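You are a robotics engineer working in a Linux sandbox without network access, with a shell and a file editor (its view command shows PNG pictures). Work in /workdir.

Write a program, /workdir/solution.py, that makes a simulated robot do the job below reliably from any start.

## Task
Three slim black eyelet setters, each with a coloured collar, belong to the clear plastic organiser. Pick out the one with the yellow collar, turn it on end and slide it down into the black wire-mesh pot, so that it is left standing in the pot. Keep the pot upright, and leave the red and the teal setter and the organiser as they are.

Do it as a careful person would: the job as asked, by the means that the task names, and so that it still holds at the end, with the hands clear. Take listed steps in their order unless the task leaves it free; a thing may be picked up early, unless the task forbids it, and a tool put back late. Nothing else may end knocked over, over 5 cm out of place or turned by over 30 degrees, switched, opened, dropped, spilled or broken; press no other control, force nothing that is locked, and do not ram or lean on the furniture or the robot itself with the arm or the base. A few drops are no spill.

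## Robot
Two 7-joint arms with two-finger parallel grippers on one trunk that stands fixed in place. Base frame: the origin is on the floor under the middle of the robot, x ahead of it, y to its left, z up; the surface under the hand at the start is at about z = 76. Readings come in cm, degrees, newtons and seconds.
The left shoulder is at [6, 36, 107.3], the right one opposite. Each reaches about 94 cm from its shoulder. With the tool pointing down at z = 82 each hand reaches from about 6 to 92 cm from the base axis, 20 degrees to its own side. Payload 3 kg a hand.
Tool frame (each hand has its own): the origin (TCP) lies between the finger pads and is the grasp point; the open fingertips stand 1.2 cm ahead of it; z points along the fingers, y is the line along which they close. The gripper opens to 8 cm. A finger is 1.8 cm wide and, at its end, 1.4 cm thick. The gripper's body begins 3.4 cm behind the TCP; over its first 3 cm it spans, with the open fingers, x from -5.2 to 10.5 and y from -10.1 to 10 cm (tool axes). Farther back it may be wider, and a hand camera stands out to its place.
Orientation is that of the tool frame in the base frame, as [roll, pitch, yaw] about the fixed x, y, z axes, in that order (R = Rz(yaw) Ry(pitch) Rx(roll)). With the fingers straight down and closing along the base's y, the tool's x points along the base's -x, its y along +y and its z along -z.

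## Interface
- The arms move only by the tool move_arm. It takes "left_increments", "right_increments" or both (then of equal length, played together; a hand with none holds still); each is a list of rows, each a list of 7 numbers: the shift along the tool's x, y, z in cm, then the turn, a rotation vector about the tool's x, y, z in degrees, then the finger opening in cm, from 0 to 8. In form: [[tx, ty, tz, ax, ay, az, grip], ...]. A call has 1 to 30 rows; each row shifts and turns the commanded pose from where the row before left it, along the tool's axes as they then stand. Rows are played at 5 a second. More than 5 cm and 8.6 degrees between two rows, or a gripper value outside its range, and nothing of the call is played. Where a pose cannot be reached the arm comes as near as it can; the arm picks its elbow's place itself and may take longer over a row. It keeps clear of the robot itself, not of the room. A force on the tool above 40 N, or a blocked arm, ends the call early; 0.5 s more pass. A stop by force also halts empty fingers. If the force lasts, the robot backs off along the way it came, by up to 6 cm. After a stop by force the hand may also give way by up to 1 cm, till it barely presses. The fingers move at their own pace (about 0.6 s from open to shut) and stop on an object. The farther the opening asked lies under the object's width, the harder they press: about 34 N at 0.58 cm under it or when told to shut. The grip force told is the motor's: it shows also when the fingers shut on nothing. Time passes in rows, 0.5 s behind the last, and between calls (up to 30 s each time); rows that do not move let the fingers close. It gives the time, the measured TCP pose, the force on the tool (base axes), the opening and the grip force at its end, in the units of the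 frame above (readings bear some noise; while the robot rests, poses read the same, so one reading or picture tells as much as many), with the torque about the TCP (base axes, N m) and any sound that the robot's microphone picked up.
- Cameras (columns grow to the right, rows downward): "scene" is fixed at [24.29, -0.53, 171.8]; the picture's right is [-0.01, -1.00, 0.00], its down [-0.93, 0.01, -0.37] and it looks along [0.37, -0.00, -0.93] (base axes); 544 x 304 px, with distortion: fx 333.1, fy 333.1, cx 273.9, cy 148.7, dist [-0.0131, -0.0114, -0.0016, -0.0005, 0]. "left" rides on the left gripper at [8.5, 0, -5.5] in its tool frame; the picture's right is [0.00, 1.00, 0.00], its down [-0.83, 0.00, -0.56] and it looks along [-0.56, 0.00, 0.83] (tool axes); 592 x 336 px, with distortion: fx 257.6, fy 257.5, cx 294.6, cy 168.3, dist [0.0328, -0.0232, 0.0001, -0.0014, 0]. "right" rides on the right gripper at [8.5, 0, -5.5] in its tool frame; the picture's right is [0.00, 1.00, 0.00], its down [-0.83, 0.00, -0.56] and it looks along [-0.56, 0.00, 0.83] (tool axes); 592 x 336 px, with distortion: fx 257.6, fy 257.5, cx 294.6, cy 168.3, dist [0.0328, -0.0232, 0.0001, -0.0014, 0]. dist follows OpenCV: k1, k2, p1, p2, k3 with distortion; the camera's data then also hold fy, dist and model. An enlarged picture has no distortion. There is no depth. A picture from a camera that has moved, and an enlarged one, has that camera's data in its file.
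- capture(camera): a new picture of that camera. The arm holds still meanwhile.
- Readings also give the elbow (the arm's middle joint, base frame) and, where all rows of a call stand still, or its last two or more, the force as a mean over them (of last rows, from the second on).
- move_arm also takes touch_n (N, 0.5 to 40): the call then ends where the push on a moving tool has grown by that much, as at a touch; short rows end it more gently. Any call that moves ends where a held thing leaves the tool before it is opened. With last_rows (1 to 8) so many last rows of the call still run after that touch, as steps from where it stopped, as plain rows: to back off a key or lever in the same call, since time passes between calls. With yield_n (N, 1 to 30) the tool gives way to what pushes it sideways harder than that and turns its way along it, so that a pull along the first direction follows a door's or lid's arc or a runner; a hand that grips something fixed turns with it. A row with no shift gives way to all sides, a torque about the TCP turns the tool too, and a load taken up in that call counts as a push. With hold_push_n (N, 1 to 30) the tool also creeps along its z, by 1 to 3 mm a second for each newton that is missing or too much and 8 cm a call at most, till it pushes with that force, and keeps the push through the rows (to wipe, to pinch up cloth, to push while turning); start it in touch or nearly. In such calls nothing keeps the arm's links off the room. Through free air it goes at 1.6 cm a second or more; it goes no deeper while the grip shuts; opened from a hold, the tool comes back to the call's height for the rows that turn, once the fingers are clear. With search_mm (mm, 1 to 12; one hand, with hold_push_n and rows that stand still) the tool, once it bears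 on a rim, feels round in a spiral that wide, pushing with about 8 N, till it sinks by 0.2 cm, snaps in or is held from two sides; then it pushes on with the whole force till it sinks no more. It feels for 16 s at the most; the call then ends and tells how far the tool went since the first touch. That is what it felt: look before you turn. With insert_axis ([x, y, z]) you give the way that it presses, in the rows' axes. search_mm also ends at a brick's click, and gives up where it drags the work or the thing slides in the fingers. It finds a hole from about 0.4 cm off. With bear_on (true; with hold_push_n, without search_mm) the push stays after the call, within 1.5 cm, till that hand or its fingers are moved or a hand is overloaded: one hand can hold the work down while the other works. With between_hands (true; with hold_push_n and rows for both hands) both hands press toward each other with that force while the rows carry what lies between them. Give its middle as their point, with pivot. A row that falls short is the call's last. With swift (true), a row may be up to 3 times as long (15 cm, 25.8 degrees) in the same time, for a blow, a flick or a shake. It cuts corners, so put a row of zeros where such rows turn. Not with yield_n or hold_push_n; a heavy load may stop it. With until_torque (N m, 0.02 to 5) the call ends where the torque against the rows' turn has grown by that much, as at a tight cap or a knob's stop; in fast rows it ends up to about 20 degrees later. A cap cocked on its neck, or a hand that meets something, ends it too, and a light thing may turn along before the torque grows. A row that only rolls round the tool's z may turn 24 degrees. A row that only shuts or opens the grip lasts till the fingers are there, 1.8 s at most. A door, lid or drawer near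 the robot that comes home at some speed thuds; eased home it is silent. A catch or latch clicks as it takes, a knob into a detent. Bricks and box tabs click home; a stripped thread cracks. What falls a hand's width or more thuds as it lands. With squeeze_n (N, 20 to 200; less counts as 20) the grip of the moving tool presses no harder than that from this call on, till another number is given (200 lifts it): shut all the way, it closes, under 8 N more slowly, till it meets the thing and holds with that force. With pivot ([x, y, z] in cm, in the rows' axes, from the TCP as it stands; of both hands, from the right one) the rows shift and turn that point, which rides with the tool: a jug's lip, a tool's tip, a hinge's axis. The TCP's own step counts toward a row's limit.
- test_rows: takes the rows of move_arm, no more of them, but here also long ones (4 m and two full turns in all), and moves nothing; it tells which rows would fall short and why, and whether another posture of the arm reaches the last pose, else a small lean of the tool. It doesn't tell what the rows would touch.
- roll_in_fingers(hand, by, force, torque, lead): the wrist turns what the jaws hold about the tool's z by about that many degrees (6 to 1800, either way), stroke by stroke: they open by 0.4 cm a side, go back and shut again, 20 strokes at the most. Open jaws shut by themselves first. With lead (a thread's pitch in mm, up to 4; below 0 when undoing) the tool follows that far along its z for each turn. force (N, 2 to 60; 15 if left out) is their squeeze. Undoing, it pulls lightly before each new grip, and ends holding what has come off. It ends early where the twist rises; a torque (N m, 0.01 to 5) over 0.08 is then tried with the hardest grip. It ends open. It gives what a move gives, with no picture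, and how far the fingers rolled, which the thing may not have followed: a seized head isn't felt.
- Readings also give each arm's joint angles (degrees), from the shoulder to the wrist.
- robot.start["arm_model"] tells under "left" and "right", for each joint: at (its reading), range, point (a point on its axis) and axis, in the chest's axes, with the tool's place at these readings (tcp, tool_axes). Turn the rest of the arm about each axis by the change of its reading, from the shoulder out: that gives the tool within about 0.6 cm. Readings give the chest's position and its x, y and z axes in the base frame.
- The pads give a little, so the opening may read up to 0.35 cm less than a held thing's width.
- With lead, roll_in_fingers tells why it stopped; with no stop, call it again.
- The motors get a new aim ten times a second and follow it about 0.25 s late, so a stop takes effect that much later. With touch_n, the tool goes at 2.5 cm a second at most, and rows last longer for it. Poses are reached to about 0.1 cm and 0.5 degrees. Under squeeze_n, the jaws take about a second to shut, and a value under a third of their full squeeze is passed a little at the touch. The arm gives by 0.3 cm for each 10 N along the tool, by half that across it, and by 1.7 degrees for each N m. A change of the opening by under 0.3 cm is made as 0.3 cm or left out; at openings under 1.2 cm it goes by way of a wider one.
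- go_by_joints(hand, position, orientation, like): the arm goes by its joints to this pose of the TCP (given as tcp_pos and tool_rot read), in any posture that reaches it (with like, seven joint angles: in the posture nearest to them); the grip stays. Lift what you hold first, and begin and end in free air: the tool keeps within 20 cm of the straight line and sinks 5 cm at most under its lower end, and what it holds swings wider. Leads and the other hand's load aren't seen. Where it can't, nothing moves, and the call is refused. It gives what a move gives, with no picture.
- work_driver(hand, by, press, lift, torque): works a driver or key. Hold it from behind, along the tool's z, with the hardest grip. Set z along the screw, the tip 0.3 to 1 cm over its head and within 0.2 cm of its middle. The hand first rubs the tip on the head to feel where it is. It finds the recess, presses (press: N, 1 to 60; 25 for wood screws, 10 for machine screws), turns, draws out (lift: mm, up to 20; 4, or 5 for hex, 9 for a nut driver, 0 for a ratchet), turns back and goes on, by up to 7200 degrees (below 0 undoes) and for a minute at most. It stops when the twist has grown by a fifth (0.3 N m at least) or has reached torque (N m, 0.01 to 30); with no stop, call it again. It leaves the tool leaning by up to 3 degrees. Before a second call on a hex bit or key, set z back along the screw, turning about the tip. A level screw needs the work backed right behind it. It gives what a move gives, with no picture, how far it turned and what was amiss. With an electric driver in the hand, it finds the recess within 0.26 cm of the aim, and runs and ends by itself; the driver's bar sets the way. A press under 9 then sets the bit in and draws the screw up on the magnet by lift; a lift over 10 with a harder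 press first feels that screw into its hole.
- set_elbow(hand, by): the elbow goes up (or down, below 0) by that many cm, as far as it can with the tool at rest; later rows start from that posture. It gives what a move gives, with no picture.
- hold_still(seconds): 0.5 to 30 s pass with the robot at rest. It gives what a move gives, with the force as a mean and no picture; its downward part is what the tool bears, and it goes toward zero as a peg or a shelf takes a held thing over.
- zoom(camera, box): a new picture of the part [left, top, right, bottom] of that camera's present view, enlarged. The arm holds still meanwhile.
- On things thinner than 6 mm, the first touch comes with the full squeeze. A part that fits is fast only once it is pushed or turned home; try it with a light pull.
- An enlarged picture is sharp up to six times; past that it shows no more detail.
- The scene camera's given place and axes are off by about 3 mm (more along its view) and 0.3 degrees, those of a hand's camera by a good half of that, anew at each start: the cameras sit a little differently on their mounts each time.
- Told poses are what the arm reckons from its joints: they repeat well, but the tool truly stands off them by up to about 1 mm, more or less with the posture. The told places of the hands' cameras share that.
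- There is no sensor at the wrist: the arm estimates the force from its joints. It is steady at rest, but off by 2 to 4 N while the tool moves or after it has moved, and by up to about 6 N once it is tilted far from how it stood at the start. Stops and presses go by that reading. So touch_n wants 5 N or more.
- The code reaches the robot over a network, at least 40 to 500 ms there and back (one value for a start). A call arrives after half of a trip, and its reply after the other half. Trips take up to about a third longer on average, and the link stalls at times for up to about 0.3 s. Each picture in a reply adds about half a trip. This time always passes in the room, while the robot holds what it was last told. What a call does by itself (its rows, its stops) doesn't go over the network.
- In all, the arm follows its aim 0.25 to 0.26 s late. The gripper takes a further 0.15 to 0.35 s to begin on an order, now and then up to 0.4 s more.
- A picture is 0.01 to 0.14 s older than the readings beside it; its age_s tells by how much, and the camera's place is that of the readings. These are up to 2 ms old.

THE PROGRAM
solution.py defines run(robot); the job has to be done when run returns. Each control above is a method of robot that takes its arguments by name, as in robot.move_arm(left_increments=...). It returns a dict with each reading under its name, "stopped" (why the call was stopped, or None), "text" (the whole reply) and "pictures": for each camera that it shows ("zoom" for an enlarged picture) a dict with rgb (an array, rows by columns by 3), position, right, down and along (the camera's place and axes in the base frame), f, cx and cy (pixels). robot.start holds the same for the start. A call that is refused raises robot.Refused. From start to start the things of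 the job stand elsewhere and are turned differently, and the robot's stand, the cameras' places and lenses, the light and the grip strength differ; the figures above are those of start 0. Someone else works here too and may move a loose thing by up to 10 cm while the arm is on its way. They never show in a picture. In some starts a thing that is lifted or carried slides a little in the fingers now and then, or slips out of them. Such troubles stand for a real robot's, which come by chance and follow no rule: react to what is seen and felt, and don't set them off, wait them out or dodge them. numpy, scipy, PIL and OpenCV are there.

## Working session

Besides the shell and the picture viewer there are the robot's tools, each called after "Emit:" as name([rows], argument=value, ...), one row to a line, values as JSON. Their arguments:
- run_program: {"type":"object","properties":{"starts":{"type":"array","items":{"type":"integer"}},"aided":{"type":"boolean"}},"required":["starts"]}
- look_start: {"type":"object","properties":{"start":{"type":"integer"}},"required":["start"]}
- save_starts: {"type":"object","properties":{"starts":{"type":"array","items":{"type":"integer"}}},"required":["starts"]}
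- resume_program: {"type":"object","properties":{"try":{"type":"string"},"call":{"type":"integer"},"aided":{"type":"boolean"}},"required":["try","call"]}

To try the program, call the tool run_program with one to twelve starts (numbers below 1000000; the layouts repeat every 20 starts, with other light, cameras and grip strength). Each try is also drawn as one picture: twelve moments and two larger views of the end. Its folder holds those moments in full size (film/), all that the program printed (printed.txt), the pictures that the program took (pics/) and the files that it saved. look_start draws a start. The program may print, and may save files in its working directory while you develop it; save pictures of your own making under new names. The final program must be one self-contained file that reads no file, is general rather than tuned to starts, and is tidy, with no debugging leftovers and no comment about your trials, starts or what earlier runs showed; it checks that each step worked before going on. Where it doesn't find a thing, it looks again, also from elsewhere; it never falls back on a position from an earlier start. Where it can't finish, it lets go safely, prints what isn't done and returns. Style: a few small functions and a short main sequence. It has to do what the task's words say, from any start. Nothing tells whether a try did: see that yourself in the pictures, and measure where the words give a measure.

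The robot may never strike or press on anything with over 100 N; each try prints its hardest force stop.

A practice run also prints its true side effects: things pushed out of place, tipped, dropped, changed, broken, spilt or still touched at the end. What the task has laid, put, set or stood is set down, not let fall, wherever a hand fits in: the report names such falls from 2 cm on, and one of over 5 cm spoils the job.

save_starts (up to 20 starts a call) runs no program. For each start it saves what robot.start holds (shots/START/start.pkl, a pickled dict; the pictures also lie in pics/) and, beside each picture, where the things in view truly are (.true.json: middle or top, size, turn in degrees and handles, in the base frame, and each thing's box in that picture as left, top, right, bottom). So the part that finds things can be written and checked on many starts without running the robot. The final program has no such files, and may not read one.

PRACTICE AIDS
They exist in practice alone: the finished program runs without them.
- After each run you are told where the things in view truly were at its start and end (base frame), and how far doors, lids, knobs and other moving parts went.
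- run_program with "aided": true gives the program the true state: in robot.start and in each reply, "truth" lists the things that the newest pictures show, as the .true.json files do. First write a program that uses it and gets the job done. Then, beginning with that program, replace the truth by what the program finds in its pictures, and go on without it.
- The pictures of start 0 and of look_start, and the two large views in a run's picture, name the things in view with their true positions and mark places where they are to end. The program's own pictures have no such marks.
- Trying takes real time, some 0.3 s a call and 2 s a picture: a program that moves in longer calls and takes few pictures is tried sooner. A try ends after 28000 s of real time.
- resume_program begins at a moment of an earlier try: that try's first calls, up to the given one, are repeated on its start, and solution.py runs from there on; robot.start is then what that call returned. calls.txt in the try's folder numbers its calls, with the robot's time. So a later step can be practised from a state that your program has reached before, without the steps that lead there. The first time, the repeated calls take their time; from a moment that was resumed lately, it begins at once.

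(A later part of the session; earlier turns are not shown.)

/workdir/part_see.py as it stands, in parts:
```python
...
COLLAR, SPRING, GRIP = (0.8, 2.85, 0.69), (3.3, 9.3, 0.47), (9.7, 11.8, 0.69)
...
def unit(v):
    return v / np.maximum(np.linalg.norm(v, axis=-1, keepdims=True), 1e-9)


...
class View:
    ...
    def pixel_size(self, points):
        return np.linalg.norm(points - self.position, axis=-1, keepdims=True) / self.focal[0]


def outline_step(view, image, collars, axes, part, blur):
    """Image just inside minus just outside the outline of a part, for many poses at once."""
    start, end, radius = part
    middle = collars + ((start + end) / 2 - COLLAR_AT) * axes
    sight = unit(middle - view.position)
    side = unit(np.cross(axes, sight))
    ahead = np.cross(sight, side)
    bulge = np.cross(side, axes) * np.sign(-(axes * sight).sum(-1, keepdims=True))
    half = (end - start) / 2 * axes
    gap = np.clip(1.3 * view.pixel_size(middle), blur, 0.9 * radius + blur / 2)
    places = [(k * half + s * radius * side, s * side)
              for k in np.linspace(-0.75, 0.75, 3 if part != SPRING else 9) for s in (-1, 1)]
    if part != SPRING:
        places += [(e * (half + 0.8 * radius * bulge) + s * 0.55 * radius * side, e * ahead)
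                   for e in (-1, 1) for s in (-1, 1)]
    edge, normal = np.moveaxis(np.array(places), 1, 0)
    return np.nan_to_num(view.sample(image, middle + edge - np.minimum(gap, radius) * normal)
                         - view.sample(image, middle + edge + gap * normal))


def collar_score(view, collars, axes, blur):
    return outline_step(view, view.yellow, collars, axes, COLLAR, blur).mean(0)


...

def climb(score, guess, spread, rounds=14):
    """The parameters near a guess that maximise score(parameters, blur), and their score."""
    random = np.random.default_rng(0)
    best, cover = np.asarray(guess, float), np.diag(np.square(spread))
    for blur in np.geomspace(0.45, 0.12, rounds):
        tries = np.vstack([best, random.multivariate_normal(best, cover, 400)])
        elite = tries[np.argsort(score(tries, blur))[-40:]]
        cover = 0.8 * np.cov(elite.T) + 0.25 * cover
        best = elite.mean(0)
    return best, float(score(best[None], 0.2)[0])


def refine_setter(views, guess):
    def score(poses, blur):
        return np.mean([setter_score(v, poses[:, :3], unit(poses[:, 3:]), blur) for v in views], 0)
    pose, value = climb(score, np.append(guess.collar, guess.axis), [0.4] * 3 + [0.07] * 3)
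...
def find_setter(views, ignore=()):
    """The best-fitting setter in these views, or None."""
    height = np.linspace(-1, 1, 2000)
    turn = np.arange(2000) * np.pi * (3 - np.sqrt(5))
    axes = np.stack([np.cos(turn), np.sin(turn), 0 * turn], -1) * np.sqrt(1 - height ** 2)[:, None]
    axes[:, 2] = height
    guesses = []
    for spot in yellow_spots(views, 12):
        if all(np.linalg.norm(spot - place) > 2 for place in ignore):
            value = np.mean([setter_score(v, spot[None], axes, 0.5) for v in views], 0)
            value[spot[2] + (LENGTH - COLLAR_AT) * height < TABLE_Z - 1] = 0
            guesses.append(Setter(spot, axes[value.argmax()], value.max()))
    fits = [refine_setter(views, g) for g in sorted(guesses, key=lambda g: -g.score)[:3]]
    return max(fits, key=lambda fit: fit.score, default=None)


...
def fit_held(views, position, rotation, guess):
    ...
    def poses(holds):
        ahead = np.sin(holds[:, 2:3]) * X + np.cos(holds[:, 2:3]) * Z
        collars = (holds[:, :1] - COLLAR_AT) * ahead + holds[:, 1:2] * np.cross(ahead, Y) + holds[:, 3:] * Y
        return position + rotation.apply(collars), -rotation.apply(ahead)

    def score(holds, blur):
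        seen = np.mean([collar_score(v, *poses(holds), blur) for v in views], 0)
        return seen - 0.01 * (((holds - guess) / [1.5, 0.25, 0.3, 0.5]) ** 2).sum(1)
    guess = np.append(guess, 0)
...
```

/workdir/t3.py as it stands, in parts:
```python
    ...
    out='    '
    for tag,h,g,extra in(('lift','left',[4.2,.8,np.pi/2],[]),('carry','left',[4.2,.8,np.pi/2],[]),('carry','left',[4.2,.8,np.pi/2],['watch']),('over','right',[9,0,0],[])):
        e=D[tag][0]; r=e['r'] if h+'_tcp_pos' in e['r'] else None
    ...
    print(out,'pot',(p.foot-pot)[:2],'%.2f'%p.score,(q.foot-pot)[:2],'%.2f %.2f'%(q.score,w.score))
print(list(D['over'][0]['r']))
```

View /workdir/v/a.png

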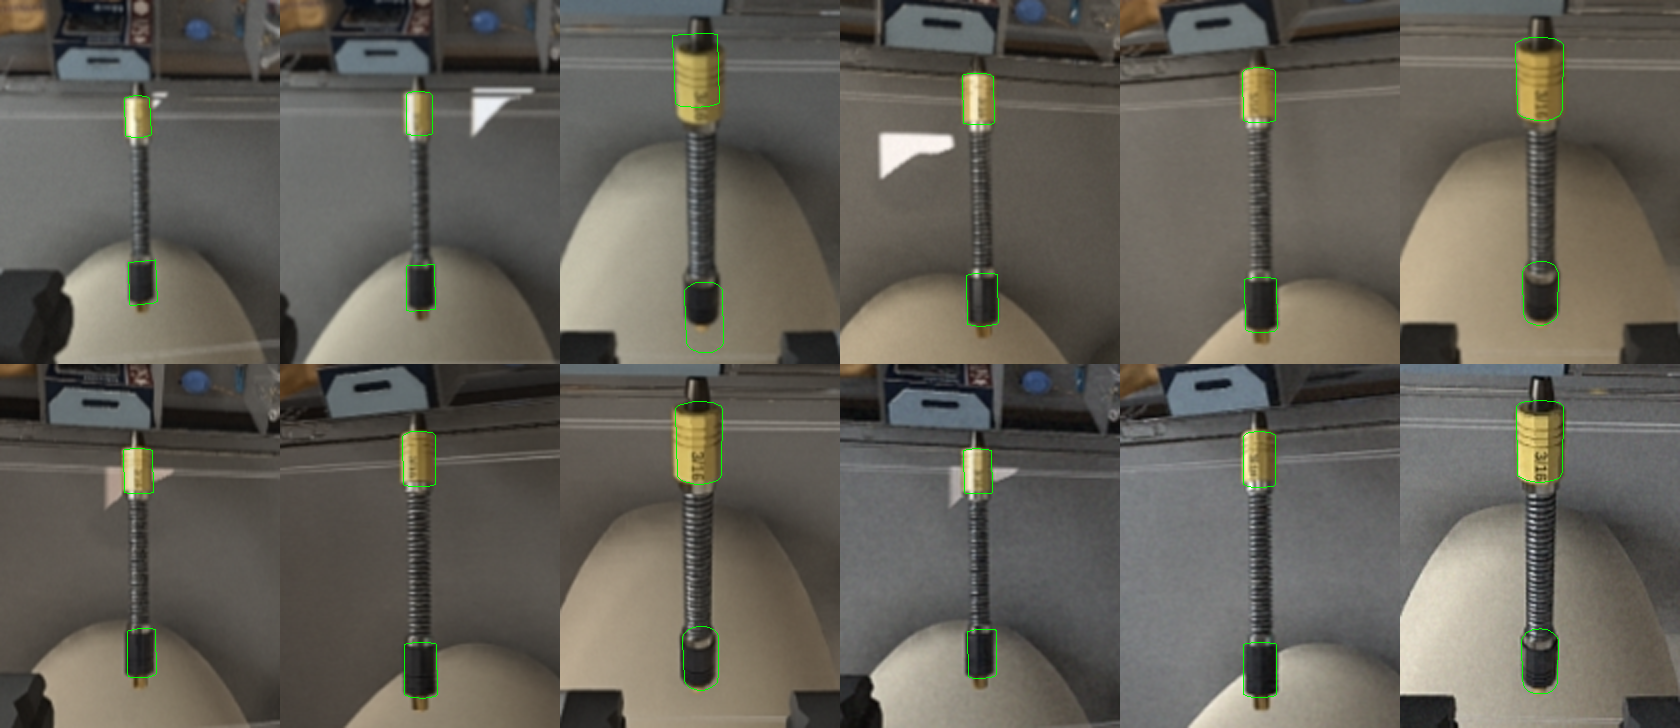

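```bash
cd /workdir; python3 - <<'E'
s=open('part_see.py').read()
a=s.index('def collar_score'); b=s.index('def climb')
s=s[:a]+'''def part_scores(view, collars, axes, blur):
    """How well a yellow collar, and a dark spring and grip, show at these poses (0 to 1 each)."""
    collar = outline_step(view, view.yellow, collars, axes, COLLAR, blur).mean(0)
    spring, grip = (np.tanh(-outline_step(view, view.light, collars, axes, part, blur) / 0.4).mean(0)
                    for part in (SPRING, GRIP))
    return np.maximum(collar, 0), np.maximum(0.45 * spring + 0.55 * grip, 0)


def setter_score(views, collars, axes, blur):
    collar, body = np.moveaxis([part_scores(v, collars, axes, blur) for v in views], 1, 0)
    return ((collar + body) / 4 + collar * body / 2).mean(0)


'''+s[b:]
s=s.replace("np.mean([setter_score(v, poses[:, :3], unit(poses[:, 3:]), blur) for v in views], 0)","setter_score(views, poses[:, :3], unit(poses[:, 3:]), blur)")
s=s.replace("np.mean([setter_score(v, spot[None], axes, 0.5) for v in views], 0)","setter_score(views, spot[None], axes, 0.5)")
s=s.replace("seen = np.mean([collar_score(v, *poses(holds), blur) for v in views], 0)","seen = sum(sum(part_scores(v, *poses(holds), blur)) for v in views)")
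s=s.replace("np.geomspace(0.45, 0.12, rounds)","np.geomspace(0.45, 0.03, rounds)").replace("rounds=14","rounds=20")
s=s.replace("gap = np.clip(1.3 * view.pixel_size(middle), blur, 0.9 * radius + blur / 2)","gap = np.maximum(1.2 * view.pixel_size(middle), blur)")
s=s.replace("return seen - 0.01 * (((holds - guess) / [1.5, 0.25, 0.3, 0.5]) ** 2).sum(1)","return seen - 0.03 * (((holds - guess) / [1.0, 0.15, 0.12, 0.5]) ** 2).sum(1)")
open('part_see.py','w').write(s)
s=open('t3.py').read()
s=s.replace("('lift','left',[4.2,.8,np.pi/2],[]),","").replace("['watch']),","['watch']),('carry','left',[4.2,.8,np.pi/2],['rpre']),").replace("print(list","#")
open('t3.py','w').write(s)
E
python3 t3.py
```

```text
1 [-0.3  -0.1  -0.01] 12.5 s0.49 | [-0.15 -0.05  0.  ] 1.4 s0.54 | [-0.17 -0.04  0.1 ] 2.2 s0.54 | pre 0.77
     [ 0.08 -0.02  0.36] s1.24| [-0.07 -0.01 -0.06] s2.19| [-0.18 -0.05  0.18] s1.23| [-0.46 -0.06  0.76] s0.92| pot [ 0.03 -0.08] 0.83 [ 0.11 -0.1 ] 0.55 0.85
2 [-0.28 -0.16 -0.15] 1.8 s0.63 | [-0.29 -0.1  -0.03] 3.5 s0.60 | [-0.26 -0.12 -0.06] 0.5 s0.64 | pre 0.79
     [ 0.27 -0.12  0.14] s0.94| [-0.51 -0.1   0.16] s1.67| [ 0.17 -0.08 -1.49] s1.29| [0.1  0.01 0.57] s0.96| pot [ 0.36 -0.22] 0.79 [ 0.39 -0.24] 0.72 0.78
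3 [ 0.   -0.04  0.  ] 0.9 s0.63 | [-0.13 -0.05  0.08] 5.1 s0.59 | [ 0.01 -0.04  0.01] 0.4 s0.62 | pre 0.68
     [-0.14  0.16  0.17] s1.00| [ 0.19  0.17 -0.02] s2.00| [-0.19  0.14  0.39] s1.15| [-0.63 -0.03  1.29] s0.80| pot [0.08 0.21] 0.84 [0.04 0.17] 0.67 0.79
4 [-0.14  0.03 -0.01] 0.8 s0.62 | [-0.18  0.09  0.01] 4.2 s0.65 | [-0.12  0.06 -0.04] 0.8 s0.64 | pre 0.72
     [ 0.11 -0.04  0.56] s1.11| [ 0.05 -0.03  0.1 ] s2.06| [-0.05 -0.02  0.12] s1.22| [ 0.1  -0.18  1.2 ] s0.77| pot [-0.   -0.07] 0.79 [ 0.07 -0.12] 0.69 0.87
5 [-0.17 -0.02 -0.09] 1.0 s0.68 | [-0.18 -0.02 -0.13] 1.8 s0.57 | [-0.18 -0.02 -0.06] 1.4 s0.67 | pre 0.73
     [0.29 0.01 0.36] s0.93| [ 0.39 -0.    0.09] s1.66| [ 0.41 -0.05 -0.38] s1.06| [-0.57 -0.21  1.06] s1.25| pot [-0.01 -0.21] 0.74 [ 0.17 -0.34] 0.48 0.86
6 [-0.26 -0.05  0.  ] 1.2 s0.65 | [-0.21  0.08  0.38] 3.1 s0.69 | [-0.23 -0.04  0.04] 0.3 s0.66 | pre 0.64
     [-0.3   0.18  1.31] s1.13| [-0.01  0.11  0.06] s1.99| [-0.55  0.16  0.24] s1.48| [-0.26  0.04  1.14] s1.15| pot [0.31 0.08] 0.80 [-0.16 -0.05] 0.44 0.64
7 [-0.    0.12 -0.08] 2.2 s0.50 | [-0.04  0.22  0.25] 2.0 s0.52 | [ 0.06  0.11 -0.12] 0.6 s0.55 | pre 0.73
     [-0.19  0.22  0.28] s1.06| [-0.04  0.25 -0.18] s2.15| [-0.16  0.29 -1.6 ] s1.09| [-0.01  0.1   0.86] s0.67| pot [0.14 0.  ] 0.72 [ 0.41 -0.06] 0.41 0.73
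8 [-0.01 -0.15 -0.28] 3.9 s0.58 | [-0.08  0.02  0.29] 1.3 s0.68 | [ 0.05 -0.08 -0.09] 0.3 s0.65 | pre 0.86
     [0.1  0.03 0.69] s1.03| [-0.09  0.02 -0.04] s2.12| [-0.17  0.03  0.04] s1.15| [0.05 0.22 1.15] s1.06| pot [ 0.   -0.01] 0.78 [0.08 0.02] 0.63 0.81
```

```bash
cd /workdir && ls && cat part_see.py
```

```text
dev.py
part_see.py
pics
runs
sheet.py
shots
solution.py
start0
t1.py
t2.py
t3.py
t4.py
v
"""Stand the yellow-collared eyelet setter in the wire-mesh pot.

One hand picks the setter up by its middle and passes it to the other, which takes
it end-on by its grip, lowers it to the pot's floor and lets go.  Lengths are in cm.
"""
from collections import namedtuple

import cv2
import numpy as np
from scipy import ndimage
from scipy.spatial.transform import Rotation

TABLE_Z = 76.0
POT_RADIUS, POT_HEIGHT, POT_FLOOR = 3.9, 9.8, 0.35
# The setter's parts: from and to (measured from its tip), and radius.
COLLAR, SPRING, GRIP = (0.8, 2.85, 0.69), (3.3, 9.3, 0.47), (9.7, 11.8, 0.69)
COLLAR_AT, LENGTH = 1.82, 12.5
X, Y, Z = np.eye(3)

Setter = namedtuple("Setter", "collar axis score")  # the axis runs from tip to grip
Pot = namedtuple("Pot", "foot score")


def unit(v):
    return v / np.maximum(np.linalg.norm(v, axis=-1, keepdims=True), 1e-9)


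def point_on(setter, distance):
    """The point of the setter's axis at this distance from its tip."""
    return setter.collar + (distance - COLLAR_AT) * setter.axis


def ring(radius, count):
    angle = np.arange(count) * 2 * np.pi / count
    return radius * np.stack([np.cos(angle), np.sin(angle), 0 * angle], -1)


# ---------------------------------------------------------------- seeing

class View:
    """A picture with its camera, as maps of yellowness and of log brightness."""

    def __init__(self, picture):
        self.position = np.asarray(picture["position"], float)
        self.axes = np.array([picture[k] for k in ("right", "down", "along")], float)
        self.focal = np.array([picture["f"], picture.get("fy", picture["f"])])
        self.centre = np.array([picture["cx"], picture["cy"]])
        self.k1, self.k2 = picture.get("dist", (0, 0))[:2]
        log = np.log(cv2.GaussianBlur(picture["rgb"].astype(np.float32), (0, 0), 0.6) + 5)
        self.light = log.mean(axis=2)
        tint = log[..., :2] - log[..., 1:]
        tint -= np.clip(np.median(tint, axis=(0, 1)), -0.05, 0.1)
        red, yellow = tint[..., 0], tint[..., 1]
        self.yellow = (np.clip((yellow - 0.1) / 0.35, 0, 1)
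                       * np.clip(2 - np.abs(red - 0.23 * yellow) / 0.09, 0, 1)
                       * np.clip((self.light - 3.3) / 0.4, 0, 1))

    def sample(self, image, points):
        """The image's values at points of the room; NaN outside the picture."""
        local = (points - self.position) @ self.axes.T
        flat = local[..., :2] / np.maximum(local[..., 2:], 1e-3)
        r2 = np.minimum((flat ** 2).sum(-1, keepdims=True), 2)
        pixel = flat * (1 + self.k1 * r2 + self.k2 * r2 ** 2) * self.focal + self.centre
        return ndimage.map_coordinates(image, [pixel[..., 1], pixel[..., 0]], order=1, cval=np.nan)

    def ray(self, pixel):
        flat = (pixel - self.centre) / self.focal
        r2 = flat @ flat
        return unit(np.append(flat / (1 + self.k1 * r2 + self.k2 * r2 ** 2), 1) @ self.axes)

    def pixel_size(self, points):
        return np.linalg.norm(points - self.position, axis=-1, keepdims=True) / self.focal[0]


def outline_step(view, image, collars, axes, part, blur):
    """Image just inside minus just outside the outline of a part, for many poses at once."""
    start, end, radius = part
    middle = collars + ((start + end) / 2 - COLLAR_AT) * axes
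    sight = unit(middle - view.position)
    side = unit(np.cross(axes, sight))
    ahead = np.cross(sight, side)
    bulge = np.cross(side, axes) * np.sign(-(axes * sight).sum(-1, keepdims=True))
    half = (end - start) / 2 * axes
    gap = np.maximum(1.2 * view.pixel_size(middle), blur)
    places = [(k * half + s * radius * side, s * side)
              for k in np.linspace(-0.75, 0.75, 3 if part != SPRING else 9) for s in (-1, 1)]
    if part != SPRING:
        places += [(e * (half + 0.8 * radius * bulge) + s * 0.55 * radius * side, e * ahead)
                   for e in (-1, 1) for s in (-1, 1)]
    edge, normal = np.moveaxis(np.array(places), 1, 0)
    return np.nan_to_num(view.sample(image, middle + edge - np.minimum(gap, radius) * normal)
                         - view.sample(image, middle + edge + gap * normal))


def part_scores(view, collars, axes, blur):
    """How well a yellow collar, and a dark spring and grip, show at these poses (0 to 1 each)."""
    collar = outline_step(view, view.yellow, collars, axes, COLLAR, blur).mean(0)
    spring, grip = (np.tanh(-outline_step(view, view.light, collars, axes, part, blur) / 0.4).mean(0)
                    for part in (SPRING, GRIP))
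    return np.maximum(collar, 0), np.maximum(0.45 * spring + 0.55 * grip, 0)


def setter_score(views, collars, axes, blur):
    collar, body = np.moveaxis([part_scores(v, collars, axes, blur) for v in views], 1, 0)
    return ((collar + body) / 4 + collar * body / 2).mean(0)


def climb(score, guess, spread, rounds=20):
    """The parameters near a guess that maximise score(parameters, blur), and their score."""
    random = np.random.default_rng(0)
    best, cover = np.asarray(guess, float), np.diag(np.square(spread))
    for blur in np.geomspace(0.45, 0.03, rounds):
        tries = np.vstack([best, random.multivariate_normal(best, cover, 400)])
        elite = tries[np.argsort(score(tries, blur))[-40:]]
        cover = 0.8 * np.cov(elite.T) + 0.25 * cover
        best = elite.mean(0)
    return best, float(score(best[None], 0.2)[0])


def refine_setter(views, guess):
    def score(poses, blur):
        return setter_score(views, poses[:, :3], unit(poses[:, 3:]), blur)
    pose, value = climb(score, np.append(guess.collar, guess.axis), [0.4] * 3 + [0.07] * 3)
    return Setter(pose[:3], unit(pose[3:]), value)


def yellow_spots(views, count):
    """Places above the table at which the views agree on a yellow spot of a collar's size."""
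    spots = []
    for view in views:
        labels, n = ndimage.label(cv2.GaussianBlur(view.yellow, (0, 0), 1.2) > 0.4)
        for row, column in ndimage.center_of_mass(view.yellow, labels, range(1, n + 1)):
            ray = view.ray(np.array([column, row]))
            line = view.position + np.arange(6, 120, 0.4)[:, None] * ray
            line = line[np.abs(line[:, 2] - TABLE_Z - 7) < 7]
            if len(line) == 0:
                continue
            value = 0
            for other in views:
                core, around = (other.sample(other.yellow, line[:, None] + ring(r, 8) @ other.axes)
                                for r in (0.35, 1.8))
                value += np.sqrt(np.maximum(np.nan_to_num(core.mean(1) - 1.5 * around.mean(1)), 0))
            spots.append((value.max(), line[value.argmax()]))
    kept = []
    for _, spot in sorted(spots, key=lambda s: -s[0]):
        if all(np.linalg.norm(spot - other) > 1 for other in kept):
            kept.append(spot)
    return kept[:count]


def find_setter(views, ignore=()):
    """The best-fitting setter in these views, or None."""
    height = np.linspace(-1, 1, 2000)
    turn = np.arange(2000) * np.pi * (3 - np.sqrt(5))
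    axes = np.stack([np.cos(turn), np.sin(turn), 0 * turn], -1) * np.sqrt(1 - height ** 2)[:, None]
    axes[:, 2] = height
    guesses = []
    for spot in yellow_spots(views, 12):
        if all(np.linalg.norm(spot - place) > 2 for place in ignore):
            value = setter_score(views, spot[None], axes, 0.5)
            value[spot[2] + (LENGTH - COLLAR_AT) * height < TABLE_Z - 1] = 0
            guesses.append(Setter(spot, axes[value.argmax()], value.max()))
    fits = [refine_setter(views, g) for g in sorted(guesses, key=lambda g: -g.score)[:3]]
    return max(fits, key=lambda fit: fit.score, default=None)


def pot_score(view, feet, blur):
    """From 0 to 1: a thin dark rim above a dark round floor, for pots at these places."""
    def light(radius, height):
        outward = ring(1, 32)
        return view.sample(view.light, feet[:, None] + radius * outward + height * Z)

    def darker(dark, bright):
        return np.nan_to_num(np.tanh((bright - dark) / 0.3)).mean(1)

    gap = (0.25 + np.maximum(blur, 1.2 * view.pixel_size(feet)))[:, None]
    rim = light(POT_RADIUS, POT_HEIGHT - 0.3)
    outer = darker(rim, light(POT_RADIUS + gap, POT_HEIGHT - 0.3))
    inner = darker(rim, light(POT_RADIUS - gap, POT_HEIGHT - 0.3))
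    floor = darker(light(POT_RADIUS - gap / 2, POT_FLOOR), light(POT_RADIUS + gap, POT_FLOOR))
    middle = darker(light(POT_RADIUS / 2, POT_FLOOR), light(POT_RADIUS * 2, POT_FLOOR))
    return (np.maximum(outer, 0) * np.maximum(floor + middle, 0) / 2) ** 0.5 * 0.7 + 0.6 * inner


def find_pot(view, middle, reach):
    """The best-fitting pot within reach of a point."""
    def score(places, blur):
        return pot_score(view, np.column_stack([places, np.full(len(places), TABLE_Z)]), blur)
    steps = np.arange(-reach, reach, 0.5)
    grid = np.stack(np.meshgrid(middle[0] + steps, middle[1] + steps), -1)
    guess = grid.reshape(-1, 2)[np.argmax([score(row, 0.4) for row in grid])]
    place, value = climb(score, guess, [0.3, 0.3], rounds=6)
    return Pot(np.append(place, TABLE_Z), value)


def fit_held(views, position, rotation, guess):
    """The setter's pose in the fingers.  The pads leave it free to slide along its axis and to
    turn between them.  A hold is (distance from the tip, depth in the jaws, angle from tool z)."""
    def poses(holds):
        ahead = np.sin(holds[:, 2:3]) * X + np.cos(holds[:, 2:3]) * Z
        collars = (holds[:, :1] - COLLAR_AT) * ahead + holds[:, 1:2] * np.cross(ahead, Y) + holds[:, 3:] * Y
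        return position + rotation.apply(collars), -rotation.apply(ahead)

    def score(holds, blur):
        seen = sum(sum(part_scores(v, *poses(holds), blur)) for v in views)
        return seen - 0.03 * (((holds - guess) / [1.0, 0.15, 0.12, 0.5]) ** 2).sum(1)
    guess = np.append(guess, 0)
    hold, value = climb(score, guess, [0.8, 0.15, 0.2, 0.15])
    collar, axis = poses(hold[None])
    return Setter(collar[0], axis[0], value), hold
```

```bash
cd /workdir && cat solution.py && cat dev.py && cat sheet.py && ls runs
```

```text
import numpy as np, cv2, json
from scipy.spatial.transform import Rotation as Rot
def unit(v): v=np.array(v,float); return v/np.linalg.norm(v)
def frame(z,x):
    z=unit(z); x=unit(x-z*np.dot(x,z)); return Rot.from_matrix(np.column_stack([x,np.cross(z,x),z]))
class B:
    def __init__(s,robot): s.robot=robot; s.r=robot.start; s.g={'left':8,'right':8}; s.T={}; s.tr(robot.start); s.log=[]
    def tr(s,r):
        T=r.get('truth',[]); T=T['things'] if isinstance(T,dict) else T
        out=''
        for t in T:
            s.T[t['name']]=t
            if t['name'] in('yellow eyelet setter','tool pot'): out+=f" {t['name'][:6]}{t['centre']} {t['yaw']}/{t['tilt']}"
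            if t['name']=='organiser lid': out+=f" lid {t['now']}"
        return out
    def pose(s,h): return np.array(s.r[h+'_tcp_pos']), Rot.from_euler('xyz',s.r[h+'_tool_rot'],degrees=True)
    def go(s,tag,step=3,g={},opt={},**goals):
        s.g.update(g); n=1
        for h,(p,R) in goals.items():
            p0,R0=s.pose(h); n=int(max(n,np.ceil(np.linalg.norm(p-p0)/step),np.ceil(np.degrees((R0.inv()*R).magnitude())/6)))
        a={}
        for h,(p,R) in goals.items():
            p0,R0=s.pose(h); rv=(R0.inv()*R).as_rotvec()
            a[h+'_increments']=[[float(x) for x in [*(R0*Rot.from_rotvec(rv*i/n)).inv().apply((p-p0)/n),*np.degrees(rv/n),s.g[h]]] for i in range(n)]
        s.r=s.robot.move_arm(**a,**opt)
        for h,(p,R) in goals.items():
            p0,R0=s.pose(h); print(tag,h,s.r['time_s'],'err',round(np.linalg.norm(p0-p),2),round(np.degrees((R0.inv()*R).magnitude()),1),'w',s.r[h+'_grip_width'],'elb',s.r[h+'_elbow'][2],s.tr(s.r),s.r['stopped'] or '')
    def grip(s,h,w,**o):
        s.g[h]=w; s.r=s.robot.move_arm(**{h+'_increments':[[0,0,0,0,0,0,w]]*2},**o); print('grip',h,s.r[h+'_grip_width'],s.r[h+'_grip_force'],s.tr(s.r),s.r['stopped'] or '')
    def shot(s,c,tag=''):
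        r=s.robot.capture(camera=c); print('    shot',c,s.tr(r))
        s.log.append(dict(tag=tag,cam=c,T=dict(s.T),r={k:v for k,v in r.items() if k!='truth'}))
def run(robot):
    b=B(robot)
    try: main(b)
    finally:
        import pickle; pickle.dump(b.log,open('log.pkl','wb'))
def main(b):
    RD=frame([0,0,-1.],np.array([-1.,0,0]))
    b.go('survey',left=(np.array([64,16,108.]),RD)); b.shot('left','survey')
    ax=unit([.84,.01,.55]); tip=np.array(b.T['yellow eyelet setter']['centre'])-4.65*ax
    M=tip+6.5*ax
    for a in (20,-20):
        R=Rot.from_rotvec(ax*np.radians(a))*RD
        b.go('orbit',left=(M-R.apply(np.array([-.56,0,.83])*22+[8.5,0,-5.5]),R)); b.shot('left','orbit')
    tip=np.array(b.T['yellow eyelet setter']['centre'])-4.65*ax
    R=frame([.55,0,-.84],-ax); z=R.apply([0,0,1]); gp=tip+4.2*ax-0.8*z
    b.go('pre',left=(gp-8*z,R),g={'left':3.2}); b.shot('left','pre')
    b.go('in',left=(gp,R),step=.5,opt=dict(touch_n=6))
    b.grip('left',0)
    b.go('lift',left=(gp-8*z+[0,0,4],R),step=1.5); b.shot('left','lift')
    H=np.array([52,6,98.]); d=unit([0,1,-1.]); RL=frame([0,-1,-1.],d); RR=frame(d,np.array([-1.,0,0]))
    b.go('carry',left=(H,RL)); b.shot('left','carry')
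    A=H+0.8*RL.apply([0,0,1])
    b.go('watch',right=(A-3*d+np.array([-4,-9,-0.]),RR),g={'right':3.0}); b.shot('right','watch')
    b.go('rpre',right=(A-10*d,RR),g={'right':3.0}); b.shot('right','rpre')
    b.go('rin',right=(A-4.8*d,RR),step=1)
    b.grip('right',0)
    b.grip('left',4)
    b.go('lout',left=(H-8*RL.apply([0,0,1]),RL),step=2); b.shot('left','lout')
    b.go('laway',left=(np.array([50,30,105.]),RL)); b.shot('scene','scene')
    pot=np.array(b.T['tool pot']['centre'])
    b.go('over',right=(np.array([pot[0],pot[1],98]),RD)); b.shot('right','over')
    pot=np.array(b.T['tool pot']['centre'])
    b.go('over2',right=(np.array([pot[0],pot[1],97]),RD))
    b.go('down',right=(np.array([pot[0],pot[1],88]),RD),step=1.5); b.shot('right','down')
    b.go('touch',right=(np.array([pot[0],pot[1],84.5]),RD),step=.25,opt=dict(touch_n=5))
    b.grip('right',2.2)
    b.go('up',right=(np.array([pot[0],pot[1],98]),RD),step=1); b.shot('right','up')
import json,cv2,numpy as np,glob,pickle
def load(f):
    d=json.load(open(f.replace('.png','.json'))); d={k:(np.array(v) if isinstance(v,list) else v) for k,v in d.items()}
    d['rgb']=cv2.imread(f)[...,::-1].copy(); return d
def proj(p,P):
    d=np.asarray(P)-p['position']; z=d@p['along']; x=d@p['right']/z; y=d@p['down']/z
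    if 'dist' in p:
        k1,k2,p1,p2,k3=p['dist']; r=x*x+y*y; g=1+k1*r+k2*r*r
        x,y=x*g+2*p1*x*y+p2*(r+2*x*x),y*g+p1*(r+2*y*y)+2*p2*x*y
    return np.stack([p['cx']+p['f']*x,p['cy']+p.get('fy',p['f'])*y],-1)
def unit(v): return np.asarray(v,float)/np.linalg.norm(v)
U0=unit([.837,.008,.548])
def start_truth(i):
    T={}
    for c in ['scene','left','right']:
        for t in json.load(open(f'shots/{i}/pics/000_{c}.true.json'))['things']: T[t['name']]=t
    return np.array(T['yellow eyelet setter']['centre'])-4.65*U0,np.array(T['tool pot']['centre'])
def start(i): return pickle.load(open(f'shots/{i}/start.pkl','rb'))
def draw(p,f,S,size=160,k=2):
    c=proj(p,S.point_on(f,5.5)); im=cv2.getRectSubPix(p['rgb'][...,::-1].copy(),(size,int(size*1.3)),tuple(map(float,c))); im=cv2.resize(im,None,fx=k,fy=k,interpolation=cv2.INTER_CUBIC)
    a=unit(np.cross(f.axis,[.3,.5,.8])); b=np.cross(f.axis,a); t=np.linspace(0,6.28,30)[:,None]
    for s0,s1,r in (S.COLLAR,S.GRIP):
        P=np.vstack([S.point_on(f,s)+r*(np.cos(t)*a+np.sin(t)*b) for s in(s0,s1)])
        q=(proj(p,P)-c+[size/2,int(size*1.3)/2])*k-.5
        if np.abs(q).max()<5000: cv2.polylines(im,[np.round(cv2.convexHull(q.astype(np.float32))).astype(np.int32)],True,(0,255,0),1)
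    return im
import cv2,glob,numpy as np,sys,os
d=sys.argv[1]; a=int(sys.argv[2]) if len(sys.argv)>2 else 0; b=int(sys.argv[3]) if len(sys.argv)>3 else 999
fs=sorted(f for f in glob.glob(d+'/pics/*.png') if not os.path.basename(f).startswith('000'))
print(len(fs)); fs=fs[a:b]
ims=[]
for f in fs:
    im=cv2.resize(cv2.imread(f),(592,336)); cv2.putText(im,os.path.basename(f),(5,15),0,.5,(0,255,0),1); ims.append(im)
while len(ims)%3: ims.append(ims[0]*0)
cv2.imwrite('/workdir/v/a.png',np.vstack([np.hstack(ims[i:i+3]) for i in range(0,len(ims),3)]))
002_start0
003_start0
004_start1
004_start2
004_start3
004_start4
004_start5
004_start6
004_start7
004_start8
```

View /workdir/start0/pics/000_left.png

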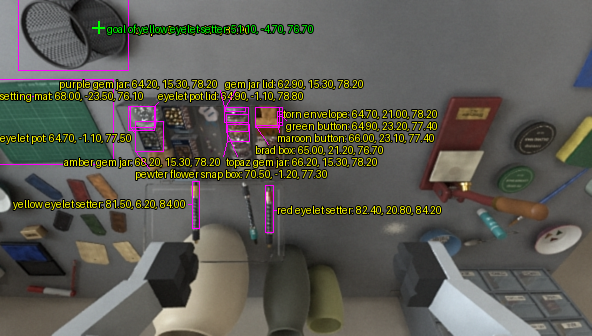

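```bash
cd /workdir && python sheet.py runs/004_start3 && cat runs/004_start3/printed.txt | cut -c1-220 && ls start0/pics pics && cat shots/0/pics/000_scene.true.json | head -c 3500
```

```text
13
survey left 1.4 err 0.05 0.1 w 7.99 elb 136.71  yellow[81.5, 6.2, 84.0] -90.0/57 tool p[46.5, -18.4, 80.9] 77.0/0 
    shot left  yellow[81.5, 6.2, 84.0] -90.0/57 tool p[46.5, -18.4, 80.9] 77.0/0
orbit left 4.1 err 4.78 4.0 w 7.99 elb 112.39  yellow[81.5, 6.2, 84.0] -90.0/57 tool p[46.5, -18.4, 80.9] 77.0/0 lid 144.1 
    shot left  yellow[81.5, 6.2, 84.0] -90.0/57 tool p[46.5, -18.4, 80.9] 77.0/0 lid 144.1
orbit left 6.8 err 0.06 0.3 w 7.99 elb 122.11  yellow[81.5, 6.2, 84.0] -90.0/57 tool p[46.5, -18.4, 80.9] 77.0/0 lid 144.1 
    shot left  yellow[81.5, 6.2, 84.0] -90.0/57 tool p[46.5, -18.4, 80.9] 77.0/0 lid 144.1
pre left 9.4 err 0.07 0.2 w 3.24 elb 126.6  yellow[81.5, 6.2, 84.0] -90.0/57 tool p[46.5, -18.4, 80.9] 77.0/0 lid 144.1 
    shot left  yellow[81.5, 6.2, 84.0] -90.0/57 tool p[46.5, -18.4, 80.9] 77.0/0 lid 144.1
in left 13.6 err 0.06 0.1 w 3.24 elb 119.91  yellow[81.5, 6.2, 84.0] -90.0/57 tool p[46.5, -18.4, 80.9] 77.0/0 lid 144.1 
grip left 0.89 40.1  yellow[81.5, 6.3, 84.0] -89.0/57 tool p[46.5, -18.4, 80.9] 77.0/0 lid 144.2 
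lift left 17.4 err 0.11 0.1 w 0.86 elb 128.52  yellow[77.2, 6.3, 94.7] -89.0/57 tool p[46.5, -18.4, 80.9] 77.0/0 lid 144.5 
    shot left  yellow[77.2, 6.3, 94.7] -89.0/57 tool p[46.5, -18.4, 80.9] 77.0/0 lid 144.5
carry left 21.6 err 0.1 0.1 w 0.86 elb 124.7  yellow[52.0, 5.1, 97.7] -180.0/49 tool p[46.5, -18.4, 80.9] 77.0/0 
    shot left  yellow[52.0, 5.1, 97.7] -180.0/49 tool p[46.5, -18.4, 80.9] 77.0/0
watch right 24.8 err 0.02 0.1 w 3.02 elb 139.29  yellow[52.0, 5.1, 97.7] -180.0/49 tool p[46.5, -18.4, 80.9] 77.0/0 
    shot right  yellow[52.0, 5.1, 97.7] -180.0/49 tool p[46.5, -18.4, 80.9] 77.0/0
rpre right 26.4 err 0.05 0.2 w 3.02 elb 138.91  yellow[52.0, 5.1, 97.7] -180.0/49 tool p[46.5, -18.4, 80.9] 77.0/0 
    shot right  yellow[52.0, 5.1, 97.7] -180.0/49 tool p[46.5, -18.4, 80.9] 77.0/0
rin right 28.6 err 0.05 0.1 w 3.02 elb 137.81  yellow[52.0, 5.1, 97.7] -180.0/49 tool p[46.5, -18.4, 80.9] 77.0/0 
grip right 1.08 40.5  yellow[52.0, 5.2, 97.8] -180.0/46 tool p[46.5, -18.4, 80.9] 77.0/0 
grip left 3.96 0.1  yellow[52.0, 5.2, 97.7] -180.0/46 tool p[46.5, -18.4, 80.9] 77.0/0 
lout left 33.4 err 0.06 0.2 w 3.96 elb 124.6  yellow[52.0, 5.3, 97.7] -180.0/46 tool p[46.5, -18.4, 80.9] 77.0/0 
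    shot left  yellow[52.0, 5.3, 97.7] -180.0/46 tool p[46.5, -18.4, 80.9] 77.0/0
laway left 35.8 err 0.05 0.3 w 3.96 elb 119.98  yellow[52.0, 5.2, 97.7] -180.0/45 tool p[46.5, -18.4, 80.9] 77.0/0 
    shot scene  yellow[52.0, 5.3, 97.7] -180.0/45 tool p[46.5, -18.4, 80.9] 77.0/0
over right 38.4 err 0.11 0.6 w 1.08 elb 139.9  yellow[46.6, -18.4, 93.5] 180.0/1 tool p[46.5, -18.4, 80.9] 77.0/0 
    shot right  yellow[46.6, -18.3, 93.5] -180.0/1 tool p[46.5, -18.4, 80.9] 77.0/0
over2 right 39.7 err 0.07 0.3 w 1.08 elb 139.8  yellow[46.6, -18.3, 92.6] -180.0/0 tool p[46.5, -18.4, 80.9] 77.0/0 
down right 41.8 err 0.04 0.4 w 1.08 elb 138.5  yellow[46.5, -18.4, 83.5] -180.0/0 tool p[46.5, -18.4, 80.9] 77.0/0 
    shot right  yellow[46.5, -18.4, 83.5] -180.0/0 tool p[46.5, -18.4, 80.9] 77.0/0
touch right 45.1 err 1.01 0.2 w 1.08 elb 137.71  yellow[46.5, -18.4, 81.1] -180.0/1 tool p[46.5, -18.4, 80.9] 77.0/0 stopped in row 12 (right hand): the force on the tool changed by as much as was asked; the commanded po
grip right 2.16 0.0  yellow[46.5, -18.3, 81.0] -180.0/0 tool p[46.5, -18.4, 80.9] 77.0/0 
up right 49.7 err 0.09 0.3 w 2.16 elb 139.9  yellow[46.5, -18.3, 81.0] -180.0/0 tool p[46.5, -18.4, 80.9] 77.0/0 
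    shot right  yellow[46.5, -18.3, 81.0] -180.0/0 tool p[46.5, -18.4, 80.9] 77.0/0
pics:

start0/pics:
000_left.json
000_left.png
000_right.json
000_right.png
000_scene.json
000_scene.png
{"time_s": 0.0, "things": [{"name": "yellow eyelet setter", "centre": [81.5, 6.2, 84.0], "size": [1.4, 1.4, 9.3], "yaw": -90.0, "tilt": 57, "foot_top_z": [80.9, 87.1], "box": [249, 66, 255, 96]}, {"name": "tool pot", "centre": [51.1, -4.7, 80.9], "size": [8.0, 8.0, 9.8], "yaw": -84.0, "tilt": 0, "foot_top_z": [76.0, 85.8], "box": [275, 160, 305, 198]}, {"name": "setting mat", "centre": [68.0, -23.5, 76.1], "size": [21.8, 16.8, 0.3], "yaw": -89.0, "tilt": 0, "foot_top_z": [76.0, 76.3], "box": [310, 107, 366, 158]}, {"name": "eyelet pot lid", "centre": [64.9, -1.1, 78.8], "size": [4.8, 5.4, 0.5], "yaw": -90.0, "tilt": 0, "foot_top_z": [78.6, 79.1]}, {"name": "torn envelope", "centre": [64.7, 21.0, 78.2], "size": [4.4, 4.7, 0.9], "yaw": -90.0, "tilt": 0, "foot_top_z": [77.7, 78.6], "box": [197, 132, 210, 144]}, {"name": "green button", "centre": [64.9, 23.2, 77.4], "size": [1.0, 1.0, 0.3], "yaw": -70.0, "tilt": 0, "foot_top_z": [77.2, 77.5]}, {"name": "gem jar lid", "centre": [62.9, 15.3, 78.2], "size": [3.9, 3.9, 1.0], "yaw": -90.0, "tilt": 90, "foot_top_z": [76.2, 80.1]}, {"name": "maroon button", "centre": [66.0, 23.1, 77.4], "size": [1.1, 1.1, 0.5], "yaw": -70.0, "tilt": 0, "foot_top_z": [77.2, 77.7]}, {"name": "purple gem jar", "centre": [64.2, 15.3, 78.2], "size": [3.9, 3.9, 2.3], "yaw": -90.0, "tilt": 90, "foot_top_z": [76.2, 80.1], "box": [215, 135, 229, 144]}, {"name": "eyelet pot", "centre": [64.7, -1.1, 77.5], "size": [4.5, 4.5, 2.7], "yaw": -90.0, "tilt": 0, "foot_top_z": [76.2, 78.9]}, {"name": "brad box", "centre": [65.0, 21.2, 76.7], "size": [5.0, 5.1, 1.0], "yaw": -90.0, "tilt":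 0, "foot_top_z": [76.2, 77.2]}, {"name": "topaz gem jar", "centre": [66.2, 15.3, 78.2], "size": [3.9, 3.9, 2.3], "yaw": -90.0, "tilt": 90, "foot_top_z": [76.2, 80.1], "box": [216, 129, 229, 139]}, {"name": "amber gem jar", "centre": [68.2, 15.3, 78.2], "size": [3.9, 3.9, 2.3], "yaw": -90.0, "tilt": 90, "foot_top_z": [76.2, 80.1], "box": [216, 123, 229, 134]}, {"name": "eyelet dish", "centre": [70.0, -43.0, 77.2], "size": [11.0, 11.0, 2.4], "yaw": -90.0, "tilt": 0, "foot_top_z": [76.0, 78.4]}, {"name": "red eyelet setter", "centre": [82.4, 20.8, 84.2], "size": [1.4, 1.4, 9.4], "yaw": -90.0, "tilt": 54, "foot_top_z": [80.9, 87.5], "box": [201, 64, 207, 95]}, {"name": "pewter flower snap box", "centre": [70.5, -1.2, 77.3], "size": [4.8, 7.0, 2.2], "yaw": -90.0, "tilt": 0, "foot_top_z": [76.2, 78.3], "box": [269, 116, 284, 135]}]}
```

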